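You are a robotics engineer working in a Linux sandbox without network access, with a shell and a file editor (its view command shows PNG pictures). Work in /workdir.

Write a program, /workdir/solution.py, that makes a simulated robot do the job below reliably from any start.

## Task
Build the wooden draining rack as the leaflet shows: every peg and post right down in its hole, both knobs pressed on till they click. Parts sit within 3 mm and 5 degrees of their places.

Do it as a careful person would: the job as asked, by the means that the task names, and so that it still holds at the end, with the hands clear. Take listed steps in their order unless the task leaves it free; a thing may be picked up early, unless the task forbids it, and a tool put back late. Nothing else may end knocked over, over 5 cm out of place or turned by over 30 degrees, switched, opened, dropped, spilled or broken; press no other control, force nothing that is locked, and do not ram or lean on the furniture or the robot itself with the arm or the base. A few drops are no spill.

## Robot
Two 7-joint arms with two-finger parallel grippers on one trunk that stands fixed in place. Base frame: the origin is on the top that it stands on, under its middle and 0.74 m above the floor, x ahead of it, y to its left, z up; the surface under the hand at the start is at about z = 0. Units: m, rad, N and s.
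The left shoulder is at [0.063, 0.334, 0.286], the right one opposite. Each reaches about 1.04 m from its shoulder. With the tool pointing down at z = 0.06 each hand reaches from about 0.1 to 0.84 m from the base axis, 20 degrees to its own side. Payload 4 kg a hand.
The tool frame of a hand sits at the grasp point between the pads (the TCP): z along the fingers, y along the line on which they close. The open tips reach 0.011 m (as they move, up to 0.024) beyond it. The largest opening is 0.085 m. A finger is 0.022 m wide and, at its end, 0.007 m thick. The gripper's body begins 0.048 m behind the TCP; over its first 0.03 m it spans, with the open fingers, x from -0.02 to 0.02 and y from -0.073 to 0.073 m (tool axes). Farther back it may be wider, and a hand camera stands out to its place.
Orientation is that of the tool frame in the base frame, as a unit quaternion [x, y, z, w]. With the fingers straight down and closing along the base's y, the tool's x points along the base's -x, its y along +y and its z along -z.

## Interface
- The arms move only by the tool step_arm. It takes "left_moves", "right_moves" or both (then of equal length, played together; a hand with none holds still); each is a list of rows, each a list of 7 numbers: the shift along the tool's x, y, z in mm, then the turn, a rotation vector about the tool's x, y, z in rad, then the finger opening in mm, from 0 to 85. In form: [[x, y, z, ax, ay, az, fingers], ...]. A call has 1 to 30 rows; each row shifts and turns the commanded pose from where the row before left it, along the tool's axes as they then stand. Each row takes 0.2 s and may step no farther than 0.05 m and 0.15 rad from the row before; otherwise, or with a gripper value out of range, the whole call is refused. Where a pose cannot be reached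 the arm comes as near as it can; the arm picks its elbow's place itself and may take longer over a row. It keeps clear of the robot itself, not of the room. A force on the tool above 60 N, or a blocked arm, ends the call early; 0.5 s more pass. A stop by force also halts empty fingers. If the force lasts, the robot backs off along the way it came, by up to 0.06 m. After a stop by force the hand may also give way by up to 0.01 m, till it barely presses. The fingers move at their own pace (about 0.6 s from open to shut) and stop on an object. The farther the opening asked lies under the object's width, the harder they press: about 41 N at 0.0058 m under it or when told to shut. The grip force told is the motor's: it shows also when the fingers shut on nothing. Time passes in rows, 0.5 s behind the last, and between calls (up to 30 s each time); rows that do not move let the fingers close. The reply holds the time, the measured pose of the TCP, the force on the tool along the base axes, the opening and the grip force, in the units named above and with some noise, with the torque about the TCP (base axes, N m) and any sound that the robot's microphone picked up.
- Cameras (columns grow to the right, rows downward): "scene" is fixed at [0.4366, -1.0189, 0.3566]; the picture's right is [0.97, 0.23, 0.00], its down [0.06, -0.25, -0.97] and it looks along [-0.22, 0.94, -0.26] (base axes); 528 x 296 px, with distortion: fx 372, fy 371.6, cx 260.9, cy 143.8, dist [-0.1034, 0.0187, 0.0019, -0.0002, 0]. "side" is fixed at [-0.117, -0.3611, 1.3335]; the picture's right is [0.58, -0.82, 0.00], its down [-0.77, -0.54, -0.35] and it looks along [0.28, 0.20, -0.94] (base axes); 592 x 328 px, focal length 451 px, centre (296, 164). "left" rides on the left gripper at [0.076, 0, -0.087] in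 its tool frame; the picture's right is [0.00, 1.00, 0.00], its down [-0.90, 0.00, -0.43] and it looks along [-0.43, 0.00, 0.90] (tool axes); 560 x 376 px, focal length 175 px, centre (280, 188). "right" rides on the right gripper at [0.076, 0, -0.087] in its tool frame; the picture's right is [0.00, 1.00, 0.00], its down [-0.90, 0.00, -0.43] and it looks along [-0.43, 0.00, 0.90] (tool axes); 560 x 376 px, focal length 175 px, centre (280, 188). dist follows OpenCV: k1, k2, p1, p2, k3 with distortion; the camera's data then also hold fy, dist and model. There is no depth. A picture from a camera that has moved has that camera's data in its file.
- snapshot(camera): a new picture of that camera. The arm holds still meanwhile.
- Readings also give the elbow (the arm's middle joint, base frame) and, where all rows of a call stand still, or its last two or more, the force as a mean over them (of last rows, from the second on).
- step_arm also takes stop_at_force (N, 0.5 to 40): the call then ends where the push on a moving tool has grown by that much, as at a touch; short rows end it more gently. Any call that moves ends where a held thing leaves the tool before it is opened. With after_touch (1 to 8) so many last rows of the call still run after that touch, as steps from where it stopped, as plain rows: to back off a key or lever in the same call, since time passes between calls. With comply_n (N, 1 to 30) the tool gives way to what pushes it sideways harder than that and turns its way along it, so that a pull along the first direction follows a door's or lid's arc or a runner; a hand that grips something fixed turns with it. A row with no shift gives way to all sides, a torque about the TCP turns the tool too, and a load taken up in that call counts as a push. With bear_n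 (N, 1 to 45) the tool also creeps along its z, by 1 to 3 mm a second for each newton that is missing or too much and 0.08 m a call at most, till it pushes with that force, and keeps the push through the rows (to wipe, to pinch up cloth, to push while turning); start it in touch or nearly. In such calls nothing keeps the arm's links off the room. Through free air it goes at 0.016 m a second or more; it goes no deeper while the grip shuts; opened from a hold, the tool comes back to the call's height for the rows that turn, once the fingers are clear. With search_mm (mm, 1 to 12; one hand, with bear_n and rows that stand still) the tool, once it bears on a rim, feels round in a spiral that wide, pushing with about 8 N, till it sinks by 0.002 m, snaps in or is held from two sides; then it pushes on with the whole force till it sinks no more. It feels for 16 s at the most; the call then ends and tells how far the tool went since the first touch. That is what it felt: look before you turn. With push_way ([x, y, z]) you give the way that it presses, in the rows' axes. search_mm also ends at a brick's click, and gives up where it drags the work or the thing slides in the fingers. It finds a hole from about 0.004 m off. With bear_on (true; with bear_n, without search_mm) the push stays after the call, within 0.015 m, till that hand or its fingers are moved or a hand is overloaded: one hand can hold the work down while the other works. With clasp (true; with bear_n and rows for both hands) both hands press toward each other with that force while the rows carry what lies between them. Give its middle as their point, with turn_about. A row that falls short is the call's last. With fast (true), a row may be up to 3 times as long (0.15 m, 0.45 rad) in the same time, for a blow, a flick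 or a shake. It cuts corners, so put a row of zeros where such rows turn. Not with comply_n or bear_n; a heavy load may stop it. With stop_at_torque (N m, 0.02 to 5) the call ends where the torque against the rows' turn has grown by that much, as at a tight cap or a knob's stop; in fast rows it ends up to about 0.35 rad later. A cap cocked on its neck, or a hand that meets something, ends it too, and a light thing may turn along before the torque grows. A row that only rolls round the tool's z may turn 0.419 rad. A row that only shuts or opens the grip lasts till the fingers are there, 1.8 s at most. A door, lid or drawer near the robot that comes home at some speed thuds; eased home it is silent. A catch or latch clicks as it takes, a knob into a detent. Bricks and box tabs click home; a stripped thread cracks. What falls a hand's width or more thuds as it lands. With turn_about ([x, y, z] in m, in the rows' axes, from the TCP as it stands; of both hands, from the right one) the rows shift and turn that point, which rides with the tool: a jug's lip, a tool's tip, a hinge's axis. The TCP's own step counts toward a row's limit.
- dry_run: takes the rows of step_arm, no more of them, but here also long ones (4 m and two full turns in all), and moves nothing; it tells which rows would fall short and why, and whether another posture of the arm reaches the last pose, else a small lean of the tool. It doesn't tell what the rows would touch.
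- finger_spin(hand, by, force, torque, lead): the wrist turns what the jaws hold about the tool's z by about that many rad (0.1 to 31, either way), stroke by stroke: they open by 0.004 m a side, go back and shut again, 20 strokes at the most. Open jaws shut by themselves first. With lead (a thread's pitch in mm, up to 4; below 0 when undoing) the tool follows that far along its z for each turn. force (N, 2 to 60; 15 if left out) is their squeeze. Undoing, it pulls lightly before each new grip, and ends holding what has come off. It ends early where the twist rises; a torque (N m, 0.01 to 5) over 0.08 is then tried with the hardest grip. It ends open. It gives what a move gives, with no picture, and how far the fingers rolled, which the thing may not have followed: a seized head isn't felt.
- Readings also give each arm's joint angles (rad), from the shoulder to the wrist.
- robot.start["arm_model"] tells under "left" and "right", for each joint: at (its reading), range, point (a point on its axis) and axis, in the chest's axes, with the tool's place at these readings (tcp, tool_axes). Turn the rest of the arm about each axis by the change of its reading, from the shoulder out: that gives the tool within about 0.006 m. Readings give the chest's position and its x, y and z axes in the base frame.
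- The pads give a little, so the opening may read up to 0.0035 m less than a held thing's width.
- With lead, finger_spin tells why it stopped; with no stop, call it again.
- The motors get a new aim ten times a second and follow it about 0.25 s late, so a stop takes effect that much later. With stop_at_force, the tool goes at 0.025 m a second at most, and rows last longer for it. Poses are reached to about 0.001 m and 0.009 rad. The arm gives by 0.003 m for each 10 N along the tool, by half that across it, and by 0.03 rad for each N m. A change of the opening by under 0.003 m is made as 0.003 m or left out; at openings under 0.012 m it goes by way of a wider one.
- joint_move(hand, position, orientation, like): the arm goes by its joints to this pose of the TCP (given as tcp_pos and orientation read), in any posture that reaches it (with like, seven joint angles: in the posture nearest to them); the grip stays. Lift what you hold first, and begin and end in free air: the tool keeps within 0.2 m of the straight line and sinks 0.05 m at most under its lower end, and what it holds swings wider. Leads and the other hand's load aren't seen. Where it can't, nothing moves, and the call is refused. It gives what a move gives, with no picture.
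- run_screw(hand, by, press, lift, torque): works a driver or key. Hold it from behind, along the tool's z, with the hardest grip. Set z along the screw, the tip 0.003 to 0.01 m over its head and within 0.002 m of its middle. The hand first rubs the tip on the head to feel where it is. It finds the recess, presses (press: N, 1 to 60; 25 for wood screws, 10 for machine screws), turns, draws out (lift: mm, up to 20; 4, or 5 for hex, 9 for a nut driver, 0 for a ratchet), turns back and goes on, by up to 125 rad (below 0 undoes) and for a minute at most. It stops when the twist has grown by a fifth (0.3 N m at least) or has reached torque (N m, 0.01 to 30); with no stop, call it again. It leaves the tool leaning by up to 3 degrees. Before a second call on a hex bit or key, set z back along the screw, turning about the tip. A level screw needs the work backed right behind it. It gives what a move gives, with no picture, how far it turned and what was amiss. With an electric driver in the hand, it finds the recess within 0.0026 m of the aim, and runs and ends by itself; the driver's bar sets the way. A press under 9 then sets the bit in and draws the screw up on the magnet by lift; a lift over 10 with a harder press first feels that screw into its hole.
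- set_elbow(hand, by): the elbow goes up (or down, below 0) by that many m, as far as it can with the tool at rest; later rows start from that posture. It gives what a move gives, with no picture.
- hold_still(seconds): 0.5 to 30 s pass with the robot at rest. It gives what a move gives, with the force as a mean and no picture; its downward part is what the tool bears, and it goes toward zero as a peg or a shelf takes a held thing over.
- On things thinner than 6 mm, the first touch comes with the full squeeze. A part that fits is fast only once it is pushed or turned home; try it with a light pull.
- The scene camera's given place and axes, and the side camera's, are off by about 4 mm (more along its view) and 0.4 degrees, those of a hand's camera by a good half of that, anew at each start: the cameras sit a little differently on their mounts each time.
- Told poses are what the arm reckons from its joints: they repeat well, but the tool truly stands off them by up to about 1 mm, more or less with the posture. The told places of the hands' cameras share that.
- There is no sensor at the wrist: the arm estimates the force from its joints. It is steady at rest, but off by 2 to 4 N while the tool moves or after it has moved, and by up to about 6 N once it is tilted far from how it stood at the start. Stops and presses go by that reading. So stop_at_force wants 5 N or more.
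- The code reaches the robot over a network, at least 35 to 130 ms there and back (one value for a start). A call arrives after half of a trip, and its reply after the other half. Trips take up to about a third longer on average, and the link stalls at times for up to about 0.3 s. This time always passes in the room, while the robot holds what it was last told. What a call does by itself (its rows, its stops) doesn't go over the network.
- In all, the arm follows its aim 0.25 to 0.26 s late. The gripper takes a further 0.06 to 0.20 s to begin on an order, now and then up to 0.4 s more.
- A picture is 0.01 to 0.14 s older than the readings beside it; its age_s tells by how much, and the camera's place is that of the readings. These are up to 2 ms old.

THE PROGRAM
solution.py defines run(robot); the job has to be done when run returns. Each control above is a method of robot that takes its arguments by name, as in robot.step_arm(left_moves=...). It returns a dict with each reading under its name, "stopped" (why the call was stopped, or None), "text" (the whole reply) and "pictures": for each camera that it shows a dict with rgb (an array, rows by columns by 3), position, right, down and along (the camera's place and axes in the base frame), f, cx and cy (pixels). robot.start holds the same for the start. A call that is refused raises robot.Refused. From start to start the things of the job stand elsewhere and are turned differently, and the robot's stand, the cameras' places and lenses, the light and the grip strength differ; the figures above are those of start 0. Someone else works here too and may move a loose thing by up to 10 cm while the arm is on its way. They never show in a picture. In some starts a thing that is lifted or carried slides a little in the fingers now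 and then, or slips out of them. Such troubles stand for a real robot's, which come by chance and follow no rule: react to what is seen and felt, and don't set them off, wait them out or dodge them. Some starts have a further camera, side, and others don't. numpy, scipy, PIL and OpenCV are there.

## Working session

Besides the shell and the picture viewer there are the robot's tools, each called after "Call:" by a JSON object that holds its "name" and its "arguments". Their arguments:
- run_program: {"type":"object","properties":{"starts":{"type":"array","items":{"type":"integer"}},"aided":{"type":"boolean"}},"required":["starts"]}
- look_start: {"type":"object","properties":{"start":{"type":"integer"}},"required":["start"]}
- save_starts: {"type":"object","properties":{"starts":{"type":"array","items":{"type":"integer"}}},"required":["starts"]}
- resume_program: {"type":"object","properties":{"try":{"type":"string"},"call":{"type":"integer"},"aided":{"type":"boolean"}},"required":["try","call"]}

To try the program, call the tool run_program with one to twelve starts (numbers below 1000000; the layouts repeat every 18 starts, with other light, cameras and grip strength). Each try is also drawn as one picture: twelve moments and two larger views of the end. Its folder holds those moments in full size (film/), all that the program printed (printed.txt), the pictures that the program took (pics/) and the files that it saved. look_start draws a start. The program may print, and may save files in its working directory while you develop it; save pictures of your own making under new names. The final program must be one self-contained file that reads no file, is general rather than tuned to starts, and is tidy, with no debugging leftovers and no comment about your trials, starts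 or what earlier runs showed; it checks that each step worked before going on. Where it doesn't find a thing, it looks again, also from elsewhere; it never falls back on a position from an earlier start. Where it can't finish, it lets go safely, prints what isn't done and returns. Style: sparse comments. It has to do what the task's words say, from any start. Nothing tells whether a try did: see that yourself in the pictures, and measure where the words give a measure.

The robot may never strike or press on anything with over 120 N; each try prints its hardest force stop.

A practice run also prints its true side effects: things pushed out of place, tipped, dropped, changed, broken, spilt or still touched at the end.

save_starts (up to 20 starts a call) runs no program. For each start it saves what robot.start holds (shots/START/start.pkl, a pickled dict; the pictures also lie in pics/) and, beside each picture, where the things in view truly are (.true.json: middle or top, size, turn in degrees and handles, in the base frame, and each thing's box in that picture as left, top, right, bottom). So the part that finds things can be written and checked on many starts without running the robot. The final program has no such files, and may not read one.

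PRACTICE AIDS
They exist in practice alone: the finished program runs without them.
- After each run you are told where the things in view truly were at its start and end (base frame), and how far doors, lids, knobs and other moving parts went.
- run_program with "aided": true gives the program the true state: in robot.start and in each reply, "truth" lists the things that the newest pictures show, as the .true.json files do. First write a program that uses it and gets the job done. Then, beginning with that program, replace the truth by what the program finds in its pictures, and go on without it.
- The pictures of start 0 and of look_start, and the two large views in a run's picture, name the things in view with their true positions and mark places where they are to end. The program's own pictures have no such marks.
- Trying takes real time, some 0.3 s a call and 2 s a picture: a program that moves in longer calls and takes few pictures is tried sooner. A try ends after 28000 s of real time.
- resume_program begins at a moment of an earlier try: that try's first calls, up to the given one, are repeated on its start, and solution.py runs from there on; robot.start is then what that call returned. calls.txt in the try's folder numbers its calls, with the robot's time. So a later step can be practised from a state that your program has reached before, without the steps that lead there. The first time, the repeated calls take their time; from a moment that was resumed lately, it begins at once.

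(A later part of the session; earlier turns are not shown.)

```bash
cd /workdir && cat src/b_vision.py src/d_afallen.py
```

```text
# ---------------------------------------------------------------- seeing

class View:
    """A hand camera's picture, its colours taken relative to the table's."""

    def __init__(self, picture, gap, mount):
        self.f = picture['f']
        self.centre = np.array([picture['cx'], picture['cy']], float)
        self.told = np.asarray(picture['position'], float)
        u, _, vt = np.linalg.svd(np.stack([picture[k] for k in ('right', 'down', 'along')], 1))
        self.told_axes = u @ vt
        self.remount(mount)
        c, s = np.cos(0.446), np.sin(0.446)
        self.tool_axes = self.told_axes @ np.array([[0, 1, 0], [-c, 0, -s], [-s, 0, c]])
        self.tool = self.told - self.tool_axes @ CAMERA
        rgb = np.asarray(picture['rgb'], np.float32)[..., :3]
        self.free = np.ones(rgb.shape[:2], np.float32)
        self.free[int(self.centre[1] + 0.72 * self.f):] = 0
        fingers = [s @ self.tool_axes.T + self.tool for s in gripper_solids(gap)[:8]]
        self.between = self.free * ~self.silhouette(fingers, 1)
        self.free[self.silhouette(fingers, 7)] = 0
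        log = np.log(cv2.GaussianBlur(rgb, (0, 0), 0.8) + 6)
        lab = np.stack([log.mean(2), log[..., 0] - log[..., 1], log[..., 1] - log[..., 2]], -1)
        pixels = lab[self.free > 0][::7]
        pixels = pixels[(pixels[:, 1] > 0.05) & (pixels[:, 1] < 0.45)]
        table = np.array([4.9, 0.23, 0.38])
        if len(pixels) > 100:
            pixels = pixels[pixels[:, 2] > np.percentile(pixels[:, 2], 90) - 0.08]
            table = np.median(pixels[pixels[:, 0] >= np.percentile(pixels[:, 0], 30)], 0)
        light, red, yellow = np.moveaxis((lab - table).astype(np.float32), -1, 0)
        self.light, self.red, self.yellow = light, red, yellow
        self.grey = cv2.GaussianBlur(rgb @ np.float32([0.45, 0.55, 0]), (0, 0), 0.6)
        paint = np.exp(table[0] + np.array([[2, 1], [-1, 1], [-1, -2]]) @ table[1:] / 3)
        tones = cv2.GaussianBlur(rgb, (0, 0), 0.6) / np.float32(paint)
        self.gold, self.jade = tones @ np.float32([-0.3, 1, -0.35]), tones @ np.float32([-0.75, 1, 0])
        self.teal = step(-red, 0.33, 0.55)
        self.wood = step(red - yellow - 0.1 * light, 0.1, 0.2) * step(red, -0.17, -0.1) * step(-light, 0, 0.15)
        self.slate = (step(-red, 0.1, 0.17) * step(-yellow, 0.2, 0.28) * step(-light, 0.1, 0.3)
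                      * step(light, -1.3, -1.05) * (1 - self.teal))
        self.table = (step(yellow - 0.12 * np.minimum(light, 0), -0.16, -0.1) * step(red, -0.16, -0.11)
                      * step(yellow - red, -0.14, -0.1) * step(-yellow, -0.28, -0.2) * step(light, -1.0, -0.8))

    def remount(self, mount):
        self.pos = self.told + self.told_axes @ mount[:3]
        self.axes = self.told_axes @ Rotation.from_rotvec(mount[3:]).as_matrix()

    def project(self, points):
        d = (np.asarray(points) - self.pos) @ self.axes
        return np.clip(self.centre - 0.5 + self.f * d[..., :2] / np.maximum(d[..., 2:], 0.004), -9e3, 9e3)

    def ray(self, uv):
        return lift((np.asarray(uv) + 0.5 - self.centre) / self.f, 1.0) @ self.axes.T

    def back(self, uv, z):
        d = self.ray(uv)
        return self.pos + d * ((z - self.pos[2]) / d[..., 2])[..., None]

    def silhouette(self, solids, grow=0):
        mask = np.zeros(self.free.shape, np.uint8)
        for s in solids:
            hull = cv2.convexHull(np.round(self.project(s) * 8).astype(np.int32))
            cv2.fillConvexPoly(mask, hull, 1, shift=3)
        return cv2.dilate(mask, np.ones((2 * grow + 1,) * 2, np.uint8)) > 0

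    def without(self, parts, grow=2):
        """The same view with these parts left out."""
        view = copy.copy(self)
        solids = [s for p in parts for s in p.solids() if ((s - self.pos) @ self.axes[:, 2]).min() > 0.005]
        view.free = self.free * ~self.silhouette(solids, grow)
        return view

    def close_up(self):
        """The same view, right up to the fingers."""
        view = copy.copy(self)
        view.free = self.between
        return view

    def pick(self, image, uv, order=1):
        values = ndimage.map_coordinates(image, uv.reshape(-1, 2).T[::-1], order=order, mode='nearest')
        return values.reshape(uv.shape[:-1])

    def sample(self, image, points):
        return self.pick(image, self.project(points))

    def sees(self, points):
        uv = self.project(points)
        inside = np.all((uv > 1) & (uv < np.array(self.free.shape[::-1]) - 2), -1)
        return inside & (self.pick(self.free, uv, 0) > 0.5)

    def edges(self, image, points, normals, reach):
        uv = self.project(points)
        along = self.project(points + 0.001 * normals) - uv
        found, rise = self.rises(image, uv, along / np.maximum(norm(along), 1e-9)[:, None], reach)
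        return found, rise * self.sees(points)

    def rises(self, image, uv, along, reach):
        """Pixels near these where the image rises most in the given ways, and by how much."""
        t = np.arange(-reach - 0.5, reach + 0.6, 0.25)
        line = self.pick(image, uv[:, None] + t[:, None] * along[:, None])
        rise = ndimage.gaussian_filter1d(line, 2.0, axis=1, order=1, mode='nearest') * 4
        k = np.clip(rise.argmax(1), 1, len(t) - 2)
        a, b, c = (rise[np.arange(len(k)), k + i] for i in (-1, 0, 1))
        shift = t[k] + 0.125 * (a - c) / np.minimum(a - 2 * b + c, -1e-9)
        good = (abs(shift) < reach) & (b >= a) & (b >= c)
        return uv + np.where(good, shift, 0)[:, None] * along, np.where(good, np.maximum(b, 0), 0)


class Shape:
    """Edge points of a flat part in its own frame; normals point from dark to light.

    With by_hue its outline must show in colour too, which a shadow's edge does not.
    Bores that may be filled don't count in a search.
    """

    def __init__(self, size, bores=(), outline=1.0, level=0.0, by_hue=False, filled=False):
        self.level, self.top = level, level + size[2]
        uv, normal, group = [], [], []
        for axis, s in itertools.product((0, 1), (-1, 1)):
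            n = np.eye(2)[axis] * s
            run = np.linspace(-1, 1, int(size[1 - axis] / 0.008) + 4) * (size[1 - axis] / 2 - 0.004)
            uv.append(n * size[axis] / 2 + run[:, None] * np.eye(2)[1 - axis])
            normal.append(np.tile(n, (len(run), 1)))
            group += [-1] * len(run)
        for i, (u, v, r) in enumerate(bores):
            n = heading(np.linspace(0, 2 * np.pi, 20 if r < 0.02 else 40, endpoint=False))
            uv.append((u, v) + r * n)
            normal.append(n)
            group += [i] * len(n)
        self.uv, self.normal, self.group = np.vstack(uv), np.vstack(normal), np.array(group)
        self.weight = np.where(self.group < 0, outline, 1.0)
        self.hued, self.sought = (self.group < 0) * int(by_hue), (self.group < 0) | (not filled)

    def points(self, view, pose):
        xy, n = place(pose, self.uv), turn(self.normal, pose[2])
        side_seen = (self.group < 0) & (((view.pos[:2] - xy) * n).sum(1) > 0)
        return lift(xy, np.where(side_seen, self.level, self.top)), lift(n, 0.0)

    def search(self, views, pose, reach, swing):
        """The pose within reach and swing at which the edges show best."""
        line = np.linspace(-reach, reach, 2 * min(int(reach / 0.0015), 7) + 1)
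        shifts = lift(np.stack(np.meshgrid(line, line), -1).reshape(-1, 1, 2), 0.0)
        turns = np.linspace(-swing, swing, 2 * min(int(swing / 0.012), 5) + 1)
        score = np.zeros((len(turns), len(shifts)))
        for view in views:
            p, n = self.points(view, pose)
            images = [view.light + 1.5 * view.yellow, 0.3 * view.light + 2.2 * view.yellow]
            gy, gx = np.stack([np.gradient(cv2.GaussianBlur(i, (0, 0), 0.9)) * view.free for i in images], -1)
            d = view.project(p + 0.001 * n) - view.project(p)
            d /= norm(d)[:, None]
            for i, a in enumerate(turns):
                uv = np.round(view.project(lift(turn(p[:, :2] - pose[:2], a) + pose[:2], p[:, 2]) + shifts)).astype(int)
                u, v = np.clip(uv[..., 0], 0, gx.shape[1] - 1), np.clip(uv[..., 1], 0, gx.shape[0] - 1)
                rise = gx[v, u, self.hued] * d[:, 0] + gy[v, u, self.hued] * d[:, 1]
                score[i] += np.tanh(rise * (u == uv[..., 0]) * (v == uv[..., 1]) / 0.1) @ self.sought
        i, k = np.unravel_index(score.argmax(), score.shape)
        return pose + [*shifts[k, 0, :2], turns[i]]

    def measure(self, view, pose, reach=2.0):
        p, n = self.points(view, pose)
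        uv, rise = view.edges(view.grey, p, n, reach)
        contrast = rise / (view.pick(view.grey, uv) + 10)
        pixel = norm(p - view.pos) / view.f
        out, inner = (view.sample(view.yellow, p + s * pixel[:, None] * n) for s in (2, -2))
        no_shadow = np.maximum(step(out - inner, 0.02, 0.1), 1 - self.hued)
        return uv, p[:, 2], step(contrast, 0.025, 0.12) * self.weight * no_shadow, pixel

    def misfit(self, view, pose, seen):
        uv, z, _, pixel = seen
        off = view.back(uv, z)[:, :2] - place(pose, self.uv)
        return (off * turn(self.normal, pose[2])).sum(1) / pixel

    def fit(self, view, pose, reach, swing):
        """Refined pose, and the share of the edges in view that agree with it."""
        if reach:
            pose = self.search([view], pose, reach, swing)
        x, kind = np.r_[pose, 0, 0], (self.group >= 0).astype(int)
        for width in (2.5, 1.5):
            seen = self.measure(view, x[:3], width)

            def cost(y):
                off = self.misfit(view, y[:3], seen) - y[3:][kind]
                return np.r_[off * seen[2], (y[:3] - pose) * (30, 30, 4), y[3:] * 2]
            x = least_squares(cost, x, loss='cauchy', f_scale=0.3, x_scale=[1e-3, 1e-3, 1e-2, 1, 1]).x
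        shown = view.sees(self.points(view, x[:3])[0])
        agree = (abs(self.misfit(view, x[:3], seen) - x[3:][kind]) < 0.8) & (seen[2] > 0.1 * self.weight)
        return x[:3], (agree & shown).sum() / max(shown.sum(), 0.15 * len(self.uv))


BASE_SHAPE = Shape(BASE, BORES, 0.35)
SHAPES = {BOARD: BASE_SHAPE, BLOCK: Shape(HOLDER, SOCKET_BORES, 0.7, by_hue=True, filled=True),
          BAR: Shape(RAIL, RAIL_BORES, 0.6, by_hue=True)}


def calibrate(views, pose, mount):
    """The camera's error on its mount, from views of the base at several turns of the hand."""
    seen = []
    for v in views:
        own, _ = BASE_SHAPE.fit(v, pose, 0.012, 0.036)
        x = np.r_[mount, own]
        for width in (4.0, 2.5, 1.5):
            s = BASE_SHAPE.measure(v, x[6:], width)

            def single(y):
                v.remount(y[:6])
                return np.r_[BASE_SHAPE.misfit(v, y[6:], s) * s[2], (y[:6] - mount) * 60]
            x = least_squares(single, x, loss='cauchy', f_scale=0.3 * width, x_scale=1e-3).x
            v.remount(x[:6])
        seen.append(BASE_SHAPE.measure(v, x[6:], 1.5))
    kind = (BASE_SHAPE.group >= 0).astype(int)

    def cost(y):
        parts = [y[:3] * 100, y[3:6] * 80]
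        for v, s in zip(views, seen):
            v.remount(y[:6])
            parts.append((BASE_SHAPE.misfit(v, y[6:9], s) - y[9:][kind]) * s[2])
        return np.concatenate(parts)
    y = np.r_[mount, pose, 0, 0]
    for loss, scale in (('soft_l1', 1.0), ('cauchy', 0.35)):
        y = least_squares(cost, y, loss=loss, f_scale=scale, x_scale=[1e-3] * 9 + [1, 1]).x
    left = cost(y)[6:]
    return y[:6], y[6:9], np.sqrt(np.mean(np.minimum(left[left != 0] ** 2, 1)))


def outline(view, solid):
    """Pixels along a convex solid's outline, their outward normals and the points there."""
    uv = view.project(solid)
    order = cv2.convexHull(uv.astype(np.float32), returnPoints=False)[:, 0]
    order = np.r_[order, order[0]]
    length = np.r_[0, np.cumsum(norm(np.diff(uv[order], axis=0)))]
    s = np.linspace(0, length[-1], int(min(length[-1], 400)), endpoint=False)
    i = np.searchsorted(length, s, 'right') - 1
    t = ((s - length[i]) / (length[i + 1] - length[i]))[:, None]
    a, b = order[i], order[i + 1]
    d = uv[b] - uv[a]
    normal = np.stack([d[:, 1], -d[:, 0]], 1) / norm(d)[:, None]
    normal *= np.sign(((uv[a] - uv.mean(0)) * normal).sum(1))[:, None]
    depth = (solid - view.pos) @ view.axes[:, 2]
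    w = t * depth[a, None] / (t * depth[a, None] + (1 - t) * depth[b, None])
    return uv[a] + t * d, normal, solid[a] + w * (solid[b] - solid[a])


def match(view, image, uv, normal, reach, contrast):
    """The shift in pixels that lays an outline on the edge of a bright thing, and the share that agrees."""
    gy, gx = np.gradient(cv2.GaussianBlur(image, (0, 0), 0.8))
    line = np.arange(-reach, reach + 0.1, 0.5 if reach < 12 else 1.0)
    shifts = np.stack(np.meshgrid(line, line), -1).reshape(-1, 2)
    q = uv + shifts[:, None]
    fall = -(view.pick(gx, q) * normal[:, 0] + view.pick(gy, q) * normal[:, 1]) * view.pick(view.free, q, 0)
    share = 1 / (abs(normal) @ abs(normal).sum(0) + 1e-6)
    score = np.tanh(fall / contrast) @ share / share.sum() - 0.1 * (norm(shifts) / reach) ** 2
    x = np.r_[shifts[score.argmax()], 0.0]
    rows = np.c_[normal, np.ones(len(uv))]
    for width in (2.0, 1.5):
        found, rise = view.rises(-image, uv + x[:2], normal, width)
        weight = step(rise, 0.3 * contrast, contrast) * view.pick(view.free, found, 0)
        off = ((found - uv) * normal).sum(1)
        for _ in range(5):
            w = weight / (1 + ((off - rows @ x) / 0.4) ** 2)
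            x += np.linalg.solve(rows.T @ (rows * w[:, None]) + np.diag([0.2, 0.2, 3.0]),
                                 rows.T @ (w * (off - rows @ x)) - [0, 0, 3.0 * x[2]])
    agree = (abs(off - rows @ x) < 0.8) & (weight > 0.2)
    shown = view.pick(view.free, uv + x[:2], 0) > 0
    return x[:2], (agree @ share) / max(shown @ share, 0.5 * share.sum())


class Sheet:
    """A grid over the table."""

    def __init__(self, cell, x=(-0.15, 0.8), y=(-0.8, 0.75)):
        self.cell, self.origin = cell, np.array([x[0], y[0]])
        self.xy = np.stack(np.meshgrid(np.arange(*x, cell), np.arange(*y, cell), indexing='ij'), -1)
        self.shape = self.xy.shape[:2]

    def index(self, xy):
        ij = np.round((np.asarray(xy)[..., :2] - self.origin) / self.cell).astype(int)
        return np.clip(ij[..., 0], 0, self.shape[0] - 1), np.clip(ij[..., 1], 0, self.shape[1] - 1)

    def mosaic(self, views, layer, z):
        points = lift(self.xy, z)
        total, weight = np.zeros(self.shape), np.full(self.shape, 1e-3)
        for v in views:
            w = v.sees(points) * ((v.pos[2] - z) / norm(points - v.pos)) ** 4
            total += w * v.sample(getattr(v, layer), points)
            weight += w
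        return (total / weight).astype(np.float32)

    def offsets(self, reach):
        n = int(reach / self.cell) + 1
        return np.stack(np.mgrid[-n:n + 1, -n:n + 1], -1) * self.cell

    def disc(self, radius):
        return (norm(self.offsets(radius)) <= radius + 1e-6).astype(np.uint8)

    def spots(self, image, size, count, area):
        """Likely poses in the area of a rectangle, or with one size a disc, that stands out."""
        offsets = self.offsets(norm(size[:2]) / 2 + 0.02)
        best, angle = np.full(self.shape, -9.0), np.zeros(self.shape)
        for a in np.arange(0, np.pi, 0.035) if len(size) > 1 else [0]:
            if len(size) > 1:
                out = (abs(turn(offsets, -a)) - np.array(size[:2]) / 2).max(-1)
            else:
                out = norm(offsets) - size[0] / 2
            inner, ring = out < 0, (out > 0.003) & (out < 0.018)
            score = cv2.filter2D(image, -1, np.float32(inner / inner.sum() - ring / ring.sum()),
                                 borderType=cv2.BORDER_CONSTANT)
            angle[score > best] = a
            best = np.maximum(best, score)
        found, best[~area] = [], -9
        for _ in range(count):
            ij = np.unravel_index(best.argmax(), best.shape)
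            found.append((best[ij], np.r_[self.xy[ij], angle[ij]]))
            best[norm(self.xy - self.xy[ij]) < min(size[0], 0.05)] = -9
        return found

    def paint(self, solids):
        """The heights of these solids."""
        heights = np.zeros(self.shape, np.float32)
        for s in sorted(solids, key=lambda s: s[:, 2].max()):
            corners = np.round((s[:, :2] - self.origin)[:, ::-1] / self.cell * 8).astype(np.int32)
            cv2.fillConvexPoly(heights, cv2.convexHull(corners), float(s[:, 2].max()), shift=3)
        return heights


COARSE, FINE = Sheet(0.004), Sheet(0.002)
COARSE_IN_FINE, FINE_IN_COARSE = FINE.index(COARSE.xy), COARSE.index(FINE.xy)


# ---------------------------------------------------------------- finding what has fallen

def local_mean(image, weight, sigma):
    return cv2.GaussianBlur(image * (weight + 1e-4), (0, 0), sigma) / cv2.GaussianBlur(weight + 1e-4, (0, 0), sigma)


def unlike_table(view, free):
    """Where the picture is more olive than the table about it, whose grain and shadows are not: the rods' wood is."""
    bare = ndimage.binary_erosion(view.table * free > 0.5)
    olive = np.zeros_like(free)
    for _ in range(2):
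        yellow, red = (x - local_mean(x, np.float32(bare & (olive < 0.03)), 12) for x in (view.yellow, view.red))
        olive = yellow + 0.54 * abs(yellow) - 1.76 * red
    noise = max(np.percentile(abs(olive[bare]), 60), 0.012) if bare.any() else 1.0
    return cv2.morphologyEx(step(olive / noise, 2.1, 4.5) * step(view.red, -0.16, -0.11), cv2.MORPH_OPEN, np.ones((3, 3)))


class Clues:
    """What a view says for or against a fallen part, pixel by pixel: for its faces, and for its dark openings."""

    def __init__(self, view, kind, base, holder, known):
        self.view, free = view, view.without(known).free
        dark = np.zeros_like(free)
        if kind is BAR:
            solid = (view.wood - 0.5) * ~view.silhouette(base.solids(), 2)
            dark = step(local_mean(view.light, view.wood, 8) - view.light, 0.2, 0.7) - 0.4
        elif kind in (KNOB, POT):
            mirroring = step(-view.red, 0.08, 0.22) * step(view.yellow, -0.26, -0.18) * step(-view.light, 0.1, 0.3)
            solid = np.maximum(np.maximum(view.teal, mirroring * (kind is POT)) - 0.5, -0.5 * step(view.light, -1.9, -1.3))
            dark = step(-view.light, 0.6, 1.1) - 0.5
        else:
            tan = step(view.yellow, -0.25, -0.15) * step(view.yellow - view.red + 0.1 * view.light, -0.13, -0.07)
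            stands = view.silhouette(base.solids() + holder.solids())
            inside, outside = (ndimage.binary_erosion(m, iterations=2, border_value=1) for m in (stands, ~stands))
            solid = (tan - 0.5) * inside + (tan * unlike_table(view, outside * free) - 0.35) * outside
        self.layers = np.float32(np.stack([solid, dark], -1) * free[..., None])
        self.layers[0] = 0
        self.sums = self.layers.cumsum(1) - self.layers / 2

    def within(self, points):
        """Each layer's total over the outline of these points."""
        hull = cv2.convexHull(np.float32(self.view.project(points)))[:, 0]
        hull = np.vstack([hull, hull[:1]])
        length = np.r_[0, np.cumsum(norm(hull[1:] - hull[:-1]))]
        u, v = (np.float32(np.interp(np.linspace(0, length[-1], 241), length, c)) for c in hull.T)
        sums = cv2.remap(self.sums, u[None, 1::2], v[None, 1::2], cv2.INTER_LINEAR, borderMode=cv2.BORDER_REPLICATE)
        return (v[2::2] - v[:-2:2]) @ sums[0]

    def pixel(self, point):
        """The area that a pixel covers at this point."""
        offset = point - self.view.pos
        return max(offset @ self.view.axes[:, 2], 0) ** 3 / norm(offset) / self.view.f ** 2

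    def support(self, kind, origin, axes):
        """How much the view speaks for the part lying so."""
        total = sum(self.within(s @ axes.T + origin)[0] for s in kind.solids)
        for mouth in kind.mouths:
            ring = mouth @ axes.T + origin
            if (self.view.pos - ring[0]) @ axes[:, 2] * (mouth[0, 2] - kind.height / 2) > 0:
                total += 2 * self.within(ring)[1]
        return total


def attitudes(kind):
    """The ways in which a part may lie, as yaw, lean and roll, and whether it rests so by itself."""
    pace = min(0.018 / kind.length, 0.5)
    limit = {BAR: 0.6, PEG: np.pi / 2, KNOB: 0}.get(kind, np.pi)
    leans = [(a, False) for a in np.arange(pace, limit, pace)] + [(a, True) for a in kind.rests]
    for (lean, rests), roll in itertools.product(leans, (0, np.pi / 2) if kind is BAR else (0,)):
        count = int(2 * np.pi / pace * (1 if kind is BAR else np.sin(lean))) + 1
        for yaw in np.arange(count) * 2 * np.pi / count:
            yield np.array([yaw, lean, roll]), rests


def guesses(clues, kind, ground, props, area):
    """Likely poses, from dropping the part onto the ground in every attitude wherever the views show something.

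    It can lean only where a prop is near.
    """
    cells, heights = COARSE.xy[area], np.arange(0.002, 0.2, 0.004)
    volume = np.zeros((*COARSE.shape, len(heights)), np.float32)
    points = lift(cells[:, None] + 0 * heights[:, None], heights)
    for c in clues:
        uv = np.float32(c.view.project(points))
        volume[area] += np.concatenate([cv2.remap(c.layers, part, None, cv2.INTER_LINEAR)[..., 0]
                                        for part in np.array_split(uv, 4)]) / len(clues)
    peaks = volume.max(-1)
    hot = peaks >= max(np.sort(peaks, None)[-400], 0.1)
    cells = COARSE.xy[area & (cv2.dilate(np.uint8(hot), COARSE.disc(0.012)) > 0)]
    found = []
    for angles, rests in attitudes(kind) if len(cells) else ():
        axes = attitude(*angles)
        probes, outer = ((p - kind.middle) @ axes.T for p in (kind.probes, kind.corners))
        ij = COARSE.index(cells[:, None] + probes[:, :2])
        sunk = probes[:, 2].min() - outer[:, 2].min()
        z = (ground[ij] - probes[:, 2]).max(1) + sunk
        values = volume[(*ij, np.clip((z[:, None] + probes[:, 2]) / 0.004, 0, len(heights) - 1).astype(int))]
        score = values.mean(1) + 0.03 * rests
        score[~(rests | (props[ij] > z[:, None] + probes[:, 2]).any(1))] = -1
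        for _ in range(2):
            k = score.argmax()
            found.append((score[k], np.r_[cells[k], z[k], angles], rests))
            score[norm(cells - cells[k]) < 0.04] = -1
    best = []
    for score, pose, rests in sorted(found, key=lambda f: -f[0]):
        if score < 0 or len(best) == 20:
            break
        marks = (kind.probes[[0, -1]] - kind.middle) @ attitude(*pose[3:]).T + pose[:3]
        if (sum(norm(p[:3] - pose[:3]) < 0.05 for p, _, _ in best) < 9
                and all(norm(marks - m).max() > 0.012 or (r, p[5]) != (rests, pose[5]) for p, r, m in best)):
            best.append((pose, rests, marks))
    return [b[:2] for b in best]


def backing(clues, kind, pose):
    """How much the views speak for the pose, as a share of the part's size."""
    axes = attitude(*pose[3:])
    areas = [c.pixel(pose[:3]) * c.support(kind, pose[:3] - axes @ kind.middle, axes) for c in clues]
    return sum(areas) / (kind.width * kind.length * max(len(areas), 1))


def closest(clues, point, count):
    return sorted(clues, key=lambda c: norm(c.view.pos - point) - c.view.sees(point))[:count]


def polish(clues, kind, pose, rests):
    """The pose near this one that the views speak for most, and how much they do."""
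    swing, clues = 0.008 / kind.length, closest(clues, pose[:3], 6)
    steps = np.diag([0.003, 0.003, 0.003, swing, swing, 0])[[0, 1, 3] if rests else [0, 1, 2, 3, 4]]

    def doubt(x):
        trial = pose + x @ steps
        sunk = max(-trial[2] - ((kind.corners - kind.middle) @ attitude(*trial[3:])[2]).min() - 0.001, 0)
        return 10 * sunk - backing(clues, kind, trial)
    simplex = np.vstack([np.zeros(len(steps)), np.eye(len(steps))])
    best = minimize(doubt, simplex[0], method='Nelder-Mead',
                    options=dict(initial_simplex=simplex, xatol=0.05, fatol=0.001, maxfev=160))
    return -(1 + 0.08 * rests) * best.fun, pose + best.x @ steps


def orient_knob(views, pose):
    """The pose with the attitude whose outline has the shape that the views show, whatever its size and place."""
    angles = [pose[3:]] + [(yaw, lean, 0) for lean in KNOB.rests for yaw in np.arange(36 if lean else 1) * np.pi / 18]
    corners = np.array([(KNOB.corners - KNOB.middle) @ attitude(*a).T for a in angles]) + pose[:3]
    ways = heading(np.arange(48) * np.pi / 24)
    rows, cost = lift(ways, 1.0), np.zeros(len(angles))
    for view in views:
        centre = view.project(pose[:3])
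        extent = ((view.project(corners) - centre) @ ways.T).max(1)
        radii = np.where(ways @ ways.T > 0.3, extent[:, None] / np.maximum(ways @ ways.T, 0.3), np.inf).min(-1)
        found, rise = view.rises(np.exp(view.red), centre + radii.mean(0)[:, None] * ways, ways, 0.35 * radii.mean() + 1)
        weight = step(rise / max(np.median(rise), 1e-3), 0.3, 0.6) * view.pick(view.free, found, 0)
        if weight.sum() > 30:
            off = (norm(found - centre) - radii).T
            off -= rows @ np.linalg.lstsq(rows * weight[:, None], off * weight[:, None], rcond=None)[0]
            cost += weight @ np.log1p((off / (0.2 + 0.02 * radii.mean())) ** 2)
    return np.r_[pose[:3], angles[cost.argmin()]]


def settle(kind, pose):
    """The pose in its plainest form, at rest if it nearly is."""
    pose, up = pose.copy(), attitude(*pose[3:])[:, 2]
    if kind is not BAR:
        up *= -1 if kind is PEG and up[2] < 0 else 1
        pose[3:5] = np.arctan2(up[1], up[0]), np.arctan2(norm(up[:2]), up[2])
    pose[4] = next((lean for lean in kind.rests if abs(pose[4] - lean) < 0.007 / kind.length), pose[4])
    lowest = pose[2] + ((kind.corners - kind.middle) @ attitude(*pose[3:])[2]).min()
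    pose[2] -= lowest * (lowest < 0.005)
    return pose
```

```bash
cd /workdir && cat src/d_bench.py src/e_move.py
```

```text
# ---------------------------------------------------------------- knowing where things are

LOOKS = {BOARD: ('wood', [0.028]), BAR: ('wood', [0.012]), BLOCK: ('slate', [0.02]),
         KNOB: ('teal', [0.013]), POT: ('teal', [0.015, 0.08])}


def pixel_move(view, point, shift):
    """The level move of a point that shifts it so in the picture."""
    return view.back(view.project(point) + shift, point[2]) - point


def trace(view, part, reach, low=-1.0, high=1.0):
    """How far a round part's outline between two of its heights lies from where it is thought to be."""
    uv, normal, points = (np.vstack(x) for x in zip(*[outline(view, s) for s in part.solids()]))
    height = (points - part.origin) @ part.axes[:, 2]
    keep = (height >= low) & (height <= high)
    if keep.sum() < 6:
        return np.zeros(3), 0.0
    if part.kind is KNOB or (part.kind is POT and high > 0.05):
        image, contrast = -view.red, 0.1
    else:
        image = view.jade if part.kind is POT else view.gold
        inside = np.percentile(view.pick(image, uv[keep] - 3 * normal[keep]), 70)
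        contrast = 0.15 * max(inside, 0.1)
    middle = points[keep].mean(0)
    pixels = max(reach * view.f / norm(middle - view.pos), 2.0)
    shift, agree = match(view, image, uv[keep], normal[keep], pixels, contrast)
    return pixel_move(view, middle, shift), agree


class Bench:
    """The parts, and the heights of whatever else stands on the table."""

    def __init__(self, arms):
        self.base, self.holder, self.rail, self.pot = Part(BOARD), Part(BLOCK), Part(BAR), Part(POT)
        self.knobs = [Part(KNOB), Part(KNOB)]
        self.rods = [Part(POST, (*uv, SOCKET_FLOOR)) for uv in SOCKETS[:2]]
        self.rods += [Part(PEG, (*uv, SOCKET_FLOOR)) for uv in SOCKETS[2:]]
        self.holder.riders = list(self.rods)
        self.parts = [self.base, self.holder, self.rail, self.pot, *self.knobs, *self.rods]
        for part in (self.holder, self.pot):
            part.put((-1.0, 0.0, 0.0))
        self.trunk = [Part(MAST)] + [Part(COLUMN, lift(arm.shoulder, 0.0)) for arm in arms]
        self.clutter = np.full(FINE.shape, 0.28, np.float32)
        self.table, self.wall = np.zeros(COARSE.shape, bool), np.inf
        self.confirmed, self.first_views = [], []

    def others(self, *skip):
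        return [p for p in self.parts if p not in skip]

    def heights(self, *skip):
        """The heights of all but these parts: as they are likely to be, and at worst."""
        known = FINE.paint([s for p in self.trunk + self.others(*skip) for s in p.solids()])
        known[FINE.xy[..., 0] >= self.wall] = 1.0
        inward = cv2.distanceTransform(np.uint8(self.clutter > 0), cv2.DIST_L2, 5) * FINE.cell
        return np.maximum(known, np.minimum(self.clutter, 0.02 + 1.7 * inward)), np.maximum(known, self.clutter)

    def relief(self, *skip):
        return Relief(*self.heights(*skip))

    def nooks(self, part, level):
        """The relief for work close above a level, and under the rail."""
        roof = self.rail if self.rail in self.base.riders else None
        return Relief(*(h * (h > level + 0.001) for h in self.heights(part, roof)), roof)

    def room(self, part, level):
        """For each place, how far it is from the table's edge and from anything higher than the level."""
        free = (self.heights(part)[1] <= level + 0.001) & self.table[FINE_IN_COARSE]
        return cv2.distanceTransform(np.uint8(free), cv2.DIST_L2, 5) * FINE.cell

    def free_spots(self, part):
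        room = np.minimum(self.room(part, 0.0), 0.09) - 0.03 * norm(FINE.xy - part.middle[:2])
        room[(FINE.xy[..., 0] < 0.12) | (FINE.xy[..., 0] > self.wall - 0.17) | (abs(FINE.xy[..., 1]) > 0.55)] = -1
        spots = []
        while len(spots) < 30 and room.max() > 0.025:
            spots.append((room.max(), FINE.xy[np.unravel_index(room.argmax(), room.shape)]))
            room[norm(FINE.xy - spots[-1][1]) < 0.06] = -1
        return spots

    def ground(self, holes=True):
        """The heights of the faces that a part may fall on."""
        heights = COARSE.paint(self.base.solids() + self.holder.solids())
        for stand, bores, floor in ((self.base, BORES, HOLE_FLOOR), (self.holder, SOCKET_BORES, SOCKET_FLOOR)) * holes:
            for u, v, r in bores:
                heights[norm(COARSE.xy - place(stand.pose, (u, v))) < r] = floor
        return heights

    def level(self, point):
        height = float(self.ground(False)[COARSE.index(point)])
        return height * (height < point[2])

    def astray(self):
        """The loose parts that don't stand upright on the table."""
        return [p for p in self.others(*self.base.riders, *self.holder.riders) if p.lean > 0.05 or p.origin[2] > 0.004]

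    def clear_view(self, view, part):
        """The view without the things that may hide the part."""
        return view.without([p for p in self.others(part) if p.top > min(part.top, 0.04) + 1e-6])

    def refit(self, view, part, reach):
        """A standing part's pose as the view shows it, and the share of its edges that agree."""
        view = self.clear_view(view, part)
        if part.kind not in SHAPES:
            move, agree = trace(view, part, 1.5 * reach)
            return part.pose + move, agree
        pose, agree = SHAPES[part.kind].fit(view, part.pose, 0, 0)
        if agree < 0.85:
            wider = SHAPES[part.kind].fit(view, part.pose, reach, 6 * reach)
            pose, agree = wider if wider[1] > max(agree + 0.1, 0.6) else (pose, agree)
        return pose, agree

    def locate(self, views, part, reach):
        """The same, from the two best of the nearest views."""
        fits = [self.refit(v, part, reach) for v in self.nearest(views, lift(part.origin, part.top))[:4]]
        poses, agree = zip(*sorted(fits, key=lambda fit: -fit[1])[:2])
        return np.average(poses, 0, np.array(agree) ** 4 + 1e-9), np.mean(agree)

    def sight(self, view, part):
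        """Corrects a standing part's place from one view, and tells whether it is there."""
        pose, agree = self.refit(view, part, 0.006)
        note('   sight', part.kind.name, (pose - part.pose) * 1000, agree)
        if agree > 0.5:
            part.put(pose)
        return agree > (0.15 if part in self.confirmed else 0.4)

    def nearest(self, views, point):
        return sorted(views, key=lambda v: norm(v.pos - point) - v.sees(point))

    def area(self, part):
        return self.table & (norm(COARSE.xy - part.origin[:2]) < part.range)

    def stayed(self, views, part):
        """Tells whether the part is still where it was, and if so corrects its place."""
        if part.range > 0.2:
            return False
        pose, agree = self.locate(views, part, 0.005)
        note('   stayed', part.kind.name, (pose - part.pose) * 1000, agree)
        if agree > 0.65:
            part.put(pose)
        return agree > 0.65

    def find(self, views, part, known):
        """Searches for a standing part by its colour and edges, and tells whether it found it."""
        kind, views = part.kind, [v.without(known, 3) for v in views]
        layer, heights = LOOKS[kind]
        image = np.min([COARSE.mosaic(views, layer, z) for z in heights], 0) * self.table
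        size = np.ptp(kind.solids[0], axis=0) if kind in SHAPES else (kind.width,)
        former, best = part.pose, (0.0, part.pose)
        for score, pose in COARSE.spots(image, size, 3, self.area(part)):
            pose[2] = former[2] + wrap(2 * (pose[2] - former[2])) / 2
            for flip in [0, np.pi][:(score > 0.15) * (1 + (kind is BOARD))]:
                part.put(pose + [0, 0, flip])
                if kind in SHAPES:
                    part.put(SHAPES[kind].search(self.nearest(views, part.origin)[:3], part.pose, 0.018, 0.07))
                else:
                    part.put(self.locate(views, part, 0.27 * kind.width)[0])
                if kind is BLOCK:
                    self.face_holder(views)
                fitted, agree = self.locate(views, part, 0.005)
                note('   find', kind.name, score, fitted, agree)
                if agree + score > best[0] and agree > 0.45:
                    best = (agree + score, fitted)
        part.put(best[1])
        return best[0] > 0.8

    def remember(self, views):
        """Keeps these views without the parts, so that nothing else in them is later taken for one."""
        self.first_views = [v.without(self.parts, 4) for v in views]

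    def hunt(self, views, kind, known, centre, reach, seats):
        """The places where a part of this kind may lie anyhow, or sit at one of the seats, as scores and poses."""
        clues = [Clues(v, kind, self.base, self.holder, known + self.trunk) for v in views]
        taken = np.maximum(cv2.erode(self.clutter, FINE.disc(0.02)), FINE.paint([p.solids()[0] for p in self.trunk]))
        area = self.table & (taken[COARSE_IN_FINE] == 0) & (norm(COARSE.xy - centre[:2]) < reach)
        props = self.relief(*self.others(self.base, self.holder, *known)).maps[0.014][COARSE_IN_FINE]
        starts = guesses(clues, kind, self.ground(), props, area)
        starts += [(np.r_[seat + kind.middle, self.base.pose[2], 0, 0], True) for seat in seats
                   if norm((seat - centre)[:2]) < reach]
        before = [Clues(v, kind, self.base, self.holder, self.trunk) for v in self.first_views]
        fits = [(score - 1.5 * max(backing(closest(before, pose[:3], 3), kind, pose), 0), pose)
                for score, pose in (polish(clues, kind, *start) for start in starts)]
        leads = []
        for score, pose in sorted(fits, key=lambda lead: -lead[0]):
            if all(norm(pose[:3] - other[:3]) > 0.04 for _, other in leads):
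                leads.append((score, settle(kind, pose)))
        note('   hunt', kind.name, len(views), [(f[0], f[1][:3], f[1][3:5]) for f in leads[:3]])
        return leads

    def shows(self, views, part):
        """Tells whether the views bear out the part's pose, or at least don't speak against it."""
        clues = [Clues(v, part.kind, self.base, self.holder, self.others(part, self.base, self.holder)) for v in views]
        support = [c.support(part.kind, part.origin, part.axes) * c.pixel(part.middle) for c in clues]
        note('   shows', part.kind.name, np.array(support) / (part.kind.width * part.kind.length))
        return np.mean(support) > -0.02 * part.kind.width * part.kind.length

    def face_holder(self, views):
        """Turns the holder so that the posts are at the end where tall edges show."""
        scores, posts = [], [p for p in self.holder.riders if p.kind is POST]
        for _ in range(2):
            self.holder.put(self.holder.pose + [0, 0, np.pi])
            total = 0.0
            for view, post in itertools.product(views, posts):
                uv, normal, points = outline(view, post.solids()[0])
                keep = (points[:, 2] > 0.11) & view.sees(points)
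                image = np.log(view.grey + 10)
                rises = [view.rises(s * image, uv[keep], normal[keep], 2.0)[1] for s in (-1, 1)]
                total += step(np.maximum(*rises), 0.02, 0.08).sum() - 0.4 * keep.sum()
            scores.append(total)
        note('   face', scores)
        if scores[0] > scores[1]:
            self.holder.put(self.holder.pose + [0, 0, np.pi])

    def find_table(self, views):
        bare = cv2.morphologyEx(np.uint8(COARSE.mosaic(views, 'table', 0.0) > 0.5), cv2.MORPH_OPEN, COARSE.disc(0.008))
        labels, _ = ndimage.label(bare)
        sizes = np.bincount(labels.flat) * (np.arange(labels.max() + 1) > 0)
        cells = np.argwhere(sizes[labels] > 0.2 * sizes.max())[:, ::-1].astype(np.int32)
        self.table = cv2.fillConvexPoly(np.zeros_like(bare), cv2.convexHull(cells), 1) > 0
        self.wall = COARSE.xy[self.table][:, 0].max()

    def find_all(self, views, skip):
        """Finds the parts that stand on the table, and returns those that it misses."""
        if not self.table.any():
            self.find_table(views)
        loose = [p for p in (self.base, self.holder, self.rail, self.pot, *self.knobs)
                 if p not in self.base.riders + skip]
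        self.confirmed = [p for p in loose if self.stayed(views, p)]
        known, missed = self.confirmed + self.base.riders * (self.base in self.confirmed), []
        for part in loose:
            if part in known:
                continue
            if self.find(views, part, known):
                known += [part, *part.riders]
                part.range = 0.16
            else:
                missed.append(part)
        return missed

    def map_clutter(self, views):
        """Whatever hides the table and is no part counts as high as no view sees the table through it."""
        def bare(xy, z):
            points = lift(xy, z)
            seen = np.array([v.sees(points) for v in views])
            return (seen & np.array([v.sample(v.table, points) > 0.6 for v in views])).sum(0), seen.sum(0)
        parts = cv2.dilate(COARSE.paint([s for p in self.parts for s in p.solids()]), COARSE.disc(0.012)) > 0
        free, seen = bare(COARSE.xy, 0.0)
        covered = (free <= 0.25 * seen) & ~parts & (COARSE.xy[..., 0] > 0.12)
        covered = cv2.morphologyEx(np.uint8(covered), cv2.MORPH_OPEN, COARSE.disc(0.012)) > 0
        heights = np.zeros(COARSE.shape, np.float32)
        for z in np.arange(0.04, 0.29, 0.02):
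            heights[covered] = z
            free, seen = bare(COARSE.xy[covered], z)
            covered[covered] = free <= (seen > 3)
        heights = np.where(heights > 0, cv2.morphologyEx(heights, cv2.MORPH_CLOSE, COARSE.disc(0.024)), 0)
        self.clutter = heights[FINE_IN_COARSE]


# ---------------------------------------------------------------- getting about and looking round

OUTLOOKS = [[(0.30, 0.42, 0.36, 0, 0.15), (0.30, 0.15, 0.36, 0, 0.15),
             (0.30, 0.02, 0.36, -1.57, 0), (0.33, 0.22, 0.36, -2.9, 0)],
            [(0.22, 0.56, 0.36, 1.2, 0), (0.40, 0.30, 0.38, 0, 0), (0.24, 0.10, 0.34, -2.6, 0)]]

SURE = 0.07


class Mover:
    """The two arms at the bench; one works while the other waits at the side."""

    def __init__(self, robot):
        self.arms = [Arm(robot, name) for name in ('right', 'left')]
        self.bench = Bench(self.arms)
        self.active = None

    def held(self):
        return [arm.load for arm in self.arms if arm.load]

    def way(self, arm, goal, opening=0.0, then=()):
        """A path to the goal that the arm can follow and go on from, or None. The other arm makes room."""
        if self.active not in (None, arm):
            self.park(self.active)
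        arm.raise_elbow()
        relief, opening = self.bench.relief(arm.load), max(opening, arm.opening, arm.gap)
        paths = relief.routes(arm, arm.pose, goal, opening, arm.cargo())
        return next((p for p in paths if arm.can(dense([*p, *then]))), None)

    def fly(self, arm, path, opening=None, watch=None, detours=2):
        """Follows the path; comes down gently, and only if the watched part is still in its place."""
        self.active = arm
        aloft = np.argmax(norm((path - path[-1]) * (1, 1, 0, 1, 1)) < 1e-6) + 1
        for leg in np.array_split(path[:aloft], aloft // 20 + 1):
            if not arm.follow(leg, opening):
                if arm.stopped:
                    raise Trouble('the %s arm met something' % arm.name)
                path = self.way(arm, path[-1]) if detours else None
                if path is None:
                    raise Shortfall('the %s arm fell short' % arm.name)
                return self.fly(arm, path, opening, watch, detours - 1)
            arm.raise_elbow()
        if watch:
            self.sight(arm, watch)
        if arm.tcp[2] > path[-1, 2] + 0.003:
            self.creep(arm, path[-1], 12)

    def creep(self, arm, pose, force=8):
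        """Goes straight to the pose's place, which should be free."""
        if arm.shift(pose[:3] - arm.tcp, stop_at_force=force):
            raise Trouble('the %s hand met something' % arm.name)

    def sight(self, arm, part):
        view = arm.look()
        if not self.bench.sight(view, part):
            raise Trouble('the %s is not where it was' % part.kind.name, part)
        return view

    def travel(self, arm, goal, opening=None):
        """Goes to the goal if it can, and tells whether it did."""
        path = self.way(arm, np.array(goal, float), opening or 0.0)
        with contextlib.suppress(Shortfall):
            if path is not None:
                self.fly(arm, path, opening)
                return True
        return False

    def park(self, arm):
        rest = np.r_[arm.shoulder[:2] + (0.12, 0.31 * arm.side), 0.40, 1.2 * arm.side, 0.0]
        self.active = arm
        if not self.travel(arm, rest):
            arm.follow([raised(arm.pose, max(0.38 - arm.tcp[2], 0))])
            if arm.tcp[2] < 0.27 or not arm.swing(rest):
                raise Trouble('the %s arm cannot get out of the way' % arm.name)
        self.active = None

    def stances(self, arm, relief, opening, offset, tilt, target, psi=None, count=2, cargo=NOTHING, mark=None):
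        """The best few hand poses, unlike each other, that put a point of the tool frame at the target.

        The cargo, in the tool frame, needs room too; the mark should be in the camera's view.
        """
        bearing, axes = arm.bearing(np.r_[target, 0, 0]), frame(0.0, tilt)
        psi = bearing + (np.arange(-3.1, 3.11, 0.1) if psi is None else wrap(np.asarray(psi) - bearing))
        poses = np.c_[np.tile(target, (len(psi), 1)), psi, np.full(len(psi), tilt)]
        poses[:, :3] = spread(-(axes @ offset)[None], poses)[:, 0]
        cost = (np.maximum(arm.strain(poses), arm.strain(raised(poses, 0.05))) + 0.1 * abs(psi - bearing)
                + relief.crowding(spread(np.vstack([relief.hand(opening, tilt), cargo @ axes.T]), poses))
                + 30 * (relief.overlap(arm.limbs(poses), 0.014) > 0))
        if mark is not None:
            line = mark + np.linspace(0.15, 1, 18)[:, None] * (spread((axes @ CAMERA)[None], poses) - mark)
            cost += 9 * (relief.overlap(line, 0.004) > 0)
        best = []
        while len(best) < count and cost.min() < 100:
            k = cost.argmin()
            best.append((cost[k], poses[k]))
            cost[abs(psi - psi[k]) < 0.8] = np.inf
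        return best

    def circle(self, arm, point, aside, height):
        """Views of a point from three sides."""
        relief, opening = self.bench.relief(arm.load), None if arm.load else 0.085
        bearing, views = arm.bearing(np.r_[point, 0, 0]), []
        for psi in bearing + np.array([2.0, 0.0, -2.0]) * np.copysign(1, arm.pose[3] - bearing):
            pose = np.r_[point[:2] + aside * heading(psi), height, psi, 0.0]
            pose[0] = max(pose[0], 0.22 if height > 0.2 else 0.1)
            out = arm.wrist(pose)[:2]
            pose[:2] += out / norm(out) * max(0.29 - norm(out), 0)
            hand = np.vstack([relief.hand(0.085, 0.0), arm.cargo() @ frame(0.0).T])
            pose[0] -= max(spread(hand, pose[None])[..., 0].max() + 0.035 - self.bench.wall, 0)
            pose = raised(pose, max(relief.overlap(spread(hand, pose[None]), 0.022)[0], 0))
            if self.travel(arm, pose, opening):
                views.append(arm.look().without(self.held(), 3))
        return views

    def peer(self, point, aside, height):
        """Such views, by the arm that is best placed for them and if need be by the other too."""
        views = []
        for arm in sorted(self.arms, key=lambda a: a.strain(np.r_[point[:2], height, a.bearing(np.r_[point, 0, 0]), 0])
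                          + 4 * (a is not self.active) - 200 * bool(a.load)):
            if len(views) < 3 - bool(self.held()):
                views += self.circle(arm, point, aside, height)
        return views

    def overlook(self, poses):
        """Each arm's views from these places, which are given for the left one."""
        views = {arm: [] for arm in self.arms}
        for arm in sorted(self.arms, key=lambda a: a is not self.active):
            for pose in poses:
                if self.travel(arm, np.multiply(pose, (1, arm.side, 1, arm.side, 1))):
                    views[arm].append(arm.look().without(self.held(), 3))
        return views

    def prepare(self):
        """Finds the parts, and the error of each hand's camera on its mount."""
        bench, views = self.bench, {arm: [] for arm in self.arms}
        for arm in self.arms:
            arm.follow([raised(arm.pose, max(0.38 - arm.tcp[2], 0))], 0.085)
        for arm in sorted(self.arms, key=lambda a: -a.side * a.tcp[1]):
            self.park(arm)
        for poses in OUTLOOKS:
            views = {arm: views[arm] + more for arm, more in self.overlook(poses).items()}
            every = sum(views.values(), [])
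            missed = bench.find_all(every, [])
            if not missed:
                break
        else:
            raise Trouble('cannot find the ' + ' and the '.join(p.kind.name for p in missed))
        bench.map_clutter(every)
        for arm in self.arms[::-1]:
            close = self.circle(arm, bench.base.origin, 0.0, 0.22)
            arm.mount, pose, error = calibrate(close, bench.base.pose, arm.mount)
            note('cal', arm.name, arm.mount * 1000, pose, error)
            bench.base.put(pose)
            views[arm] += close
            for view in views[arm]:
                view.remount(arm.mount)
        bench.find_all(every, [])
        bench.remember(every)
        bench.map_clutter(sum(views.values(), []))

    def seek(self, part, doubted, seats):
        """Finds a part that may have been moved or have fallen: from near its last place, then from elsewhere."""
        bench, known = self.bench, self.bench.others(part, *doubted)
        loose = [p for p in known if p not in (bench.base, bench.holder)]
        if part not in bench.base.riders + bench.holder.riders:
            part.origin = part.origin - UP * (part.at(part.kind.corners)[:, 2].min())
        last, checked, best = part.middle, [], (0.0, None, [])
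        views = self.peer(last, 0.06, 0.27)
        for poses, reach in zip([[], *OUTLOOKS], (0.35, 0.6, 1.0)):
            views += sum(self.overlook(poses).values(), [])
            if part in (bench.base, bench.holder):
                if bench.stayed(views, part) or bench.find(views, part, [p for p in known if p not in part.riders]):
                    return
                continue
            leads, fresh = bench.hunt(views, part.kind, loose, last, reach, seats), []
            for score, pose in sorted(leads, key=lambda lead: -lead[0] / (1 + 3 * norm(lead[1][:3] - last)))[:3]:
                if best[0] < SURE and score > 0.02 and all(norm(pose[:3] - place) > 0.03 for place in checked):
                    checked.append(pose[:3])
                    part.lay(pose)
                    fresh += self.peer(pose[:3], 0.04, part.top + 0.05)
                    near = bench.nearest(views + fresh, pose[:3])[:6]
                    close = [(*lead, near) for lead in bench.hunt(near, part.kind, loose, pose[:3], 0.07, seats)]
                    best = max([best] + close, key=lambda lead: lead[0])
            if best[0] > SURE:
                break
            views = fresh or views
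        score, pose, views = best
        if score < 0.6 * SURE:
            raise Lost('cannot find the %s' % part.kind.name)
        part.lay(orient_knob([v.without(loose) for v in views], pose) if part.kind is KNOB else pose)
```

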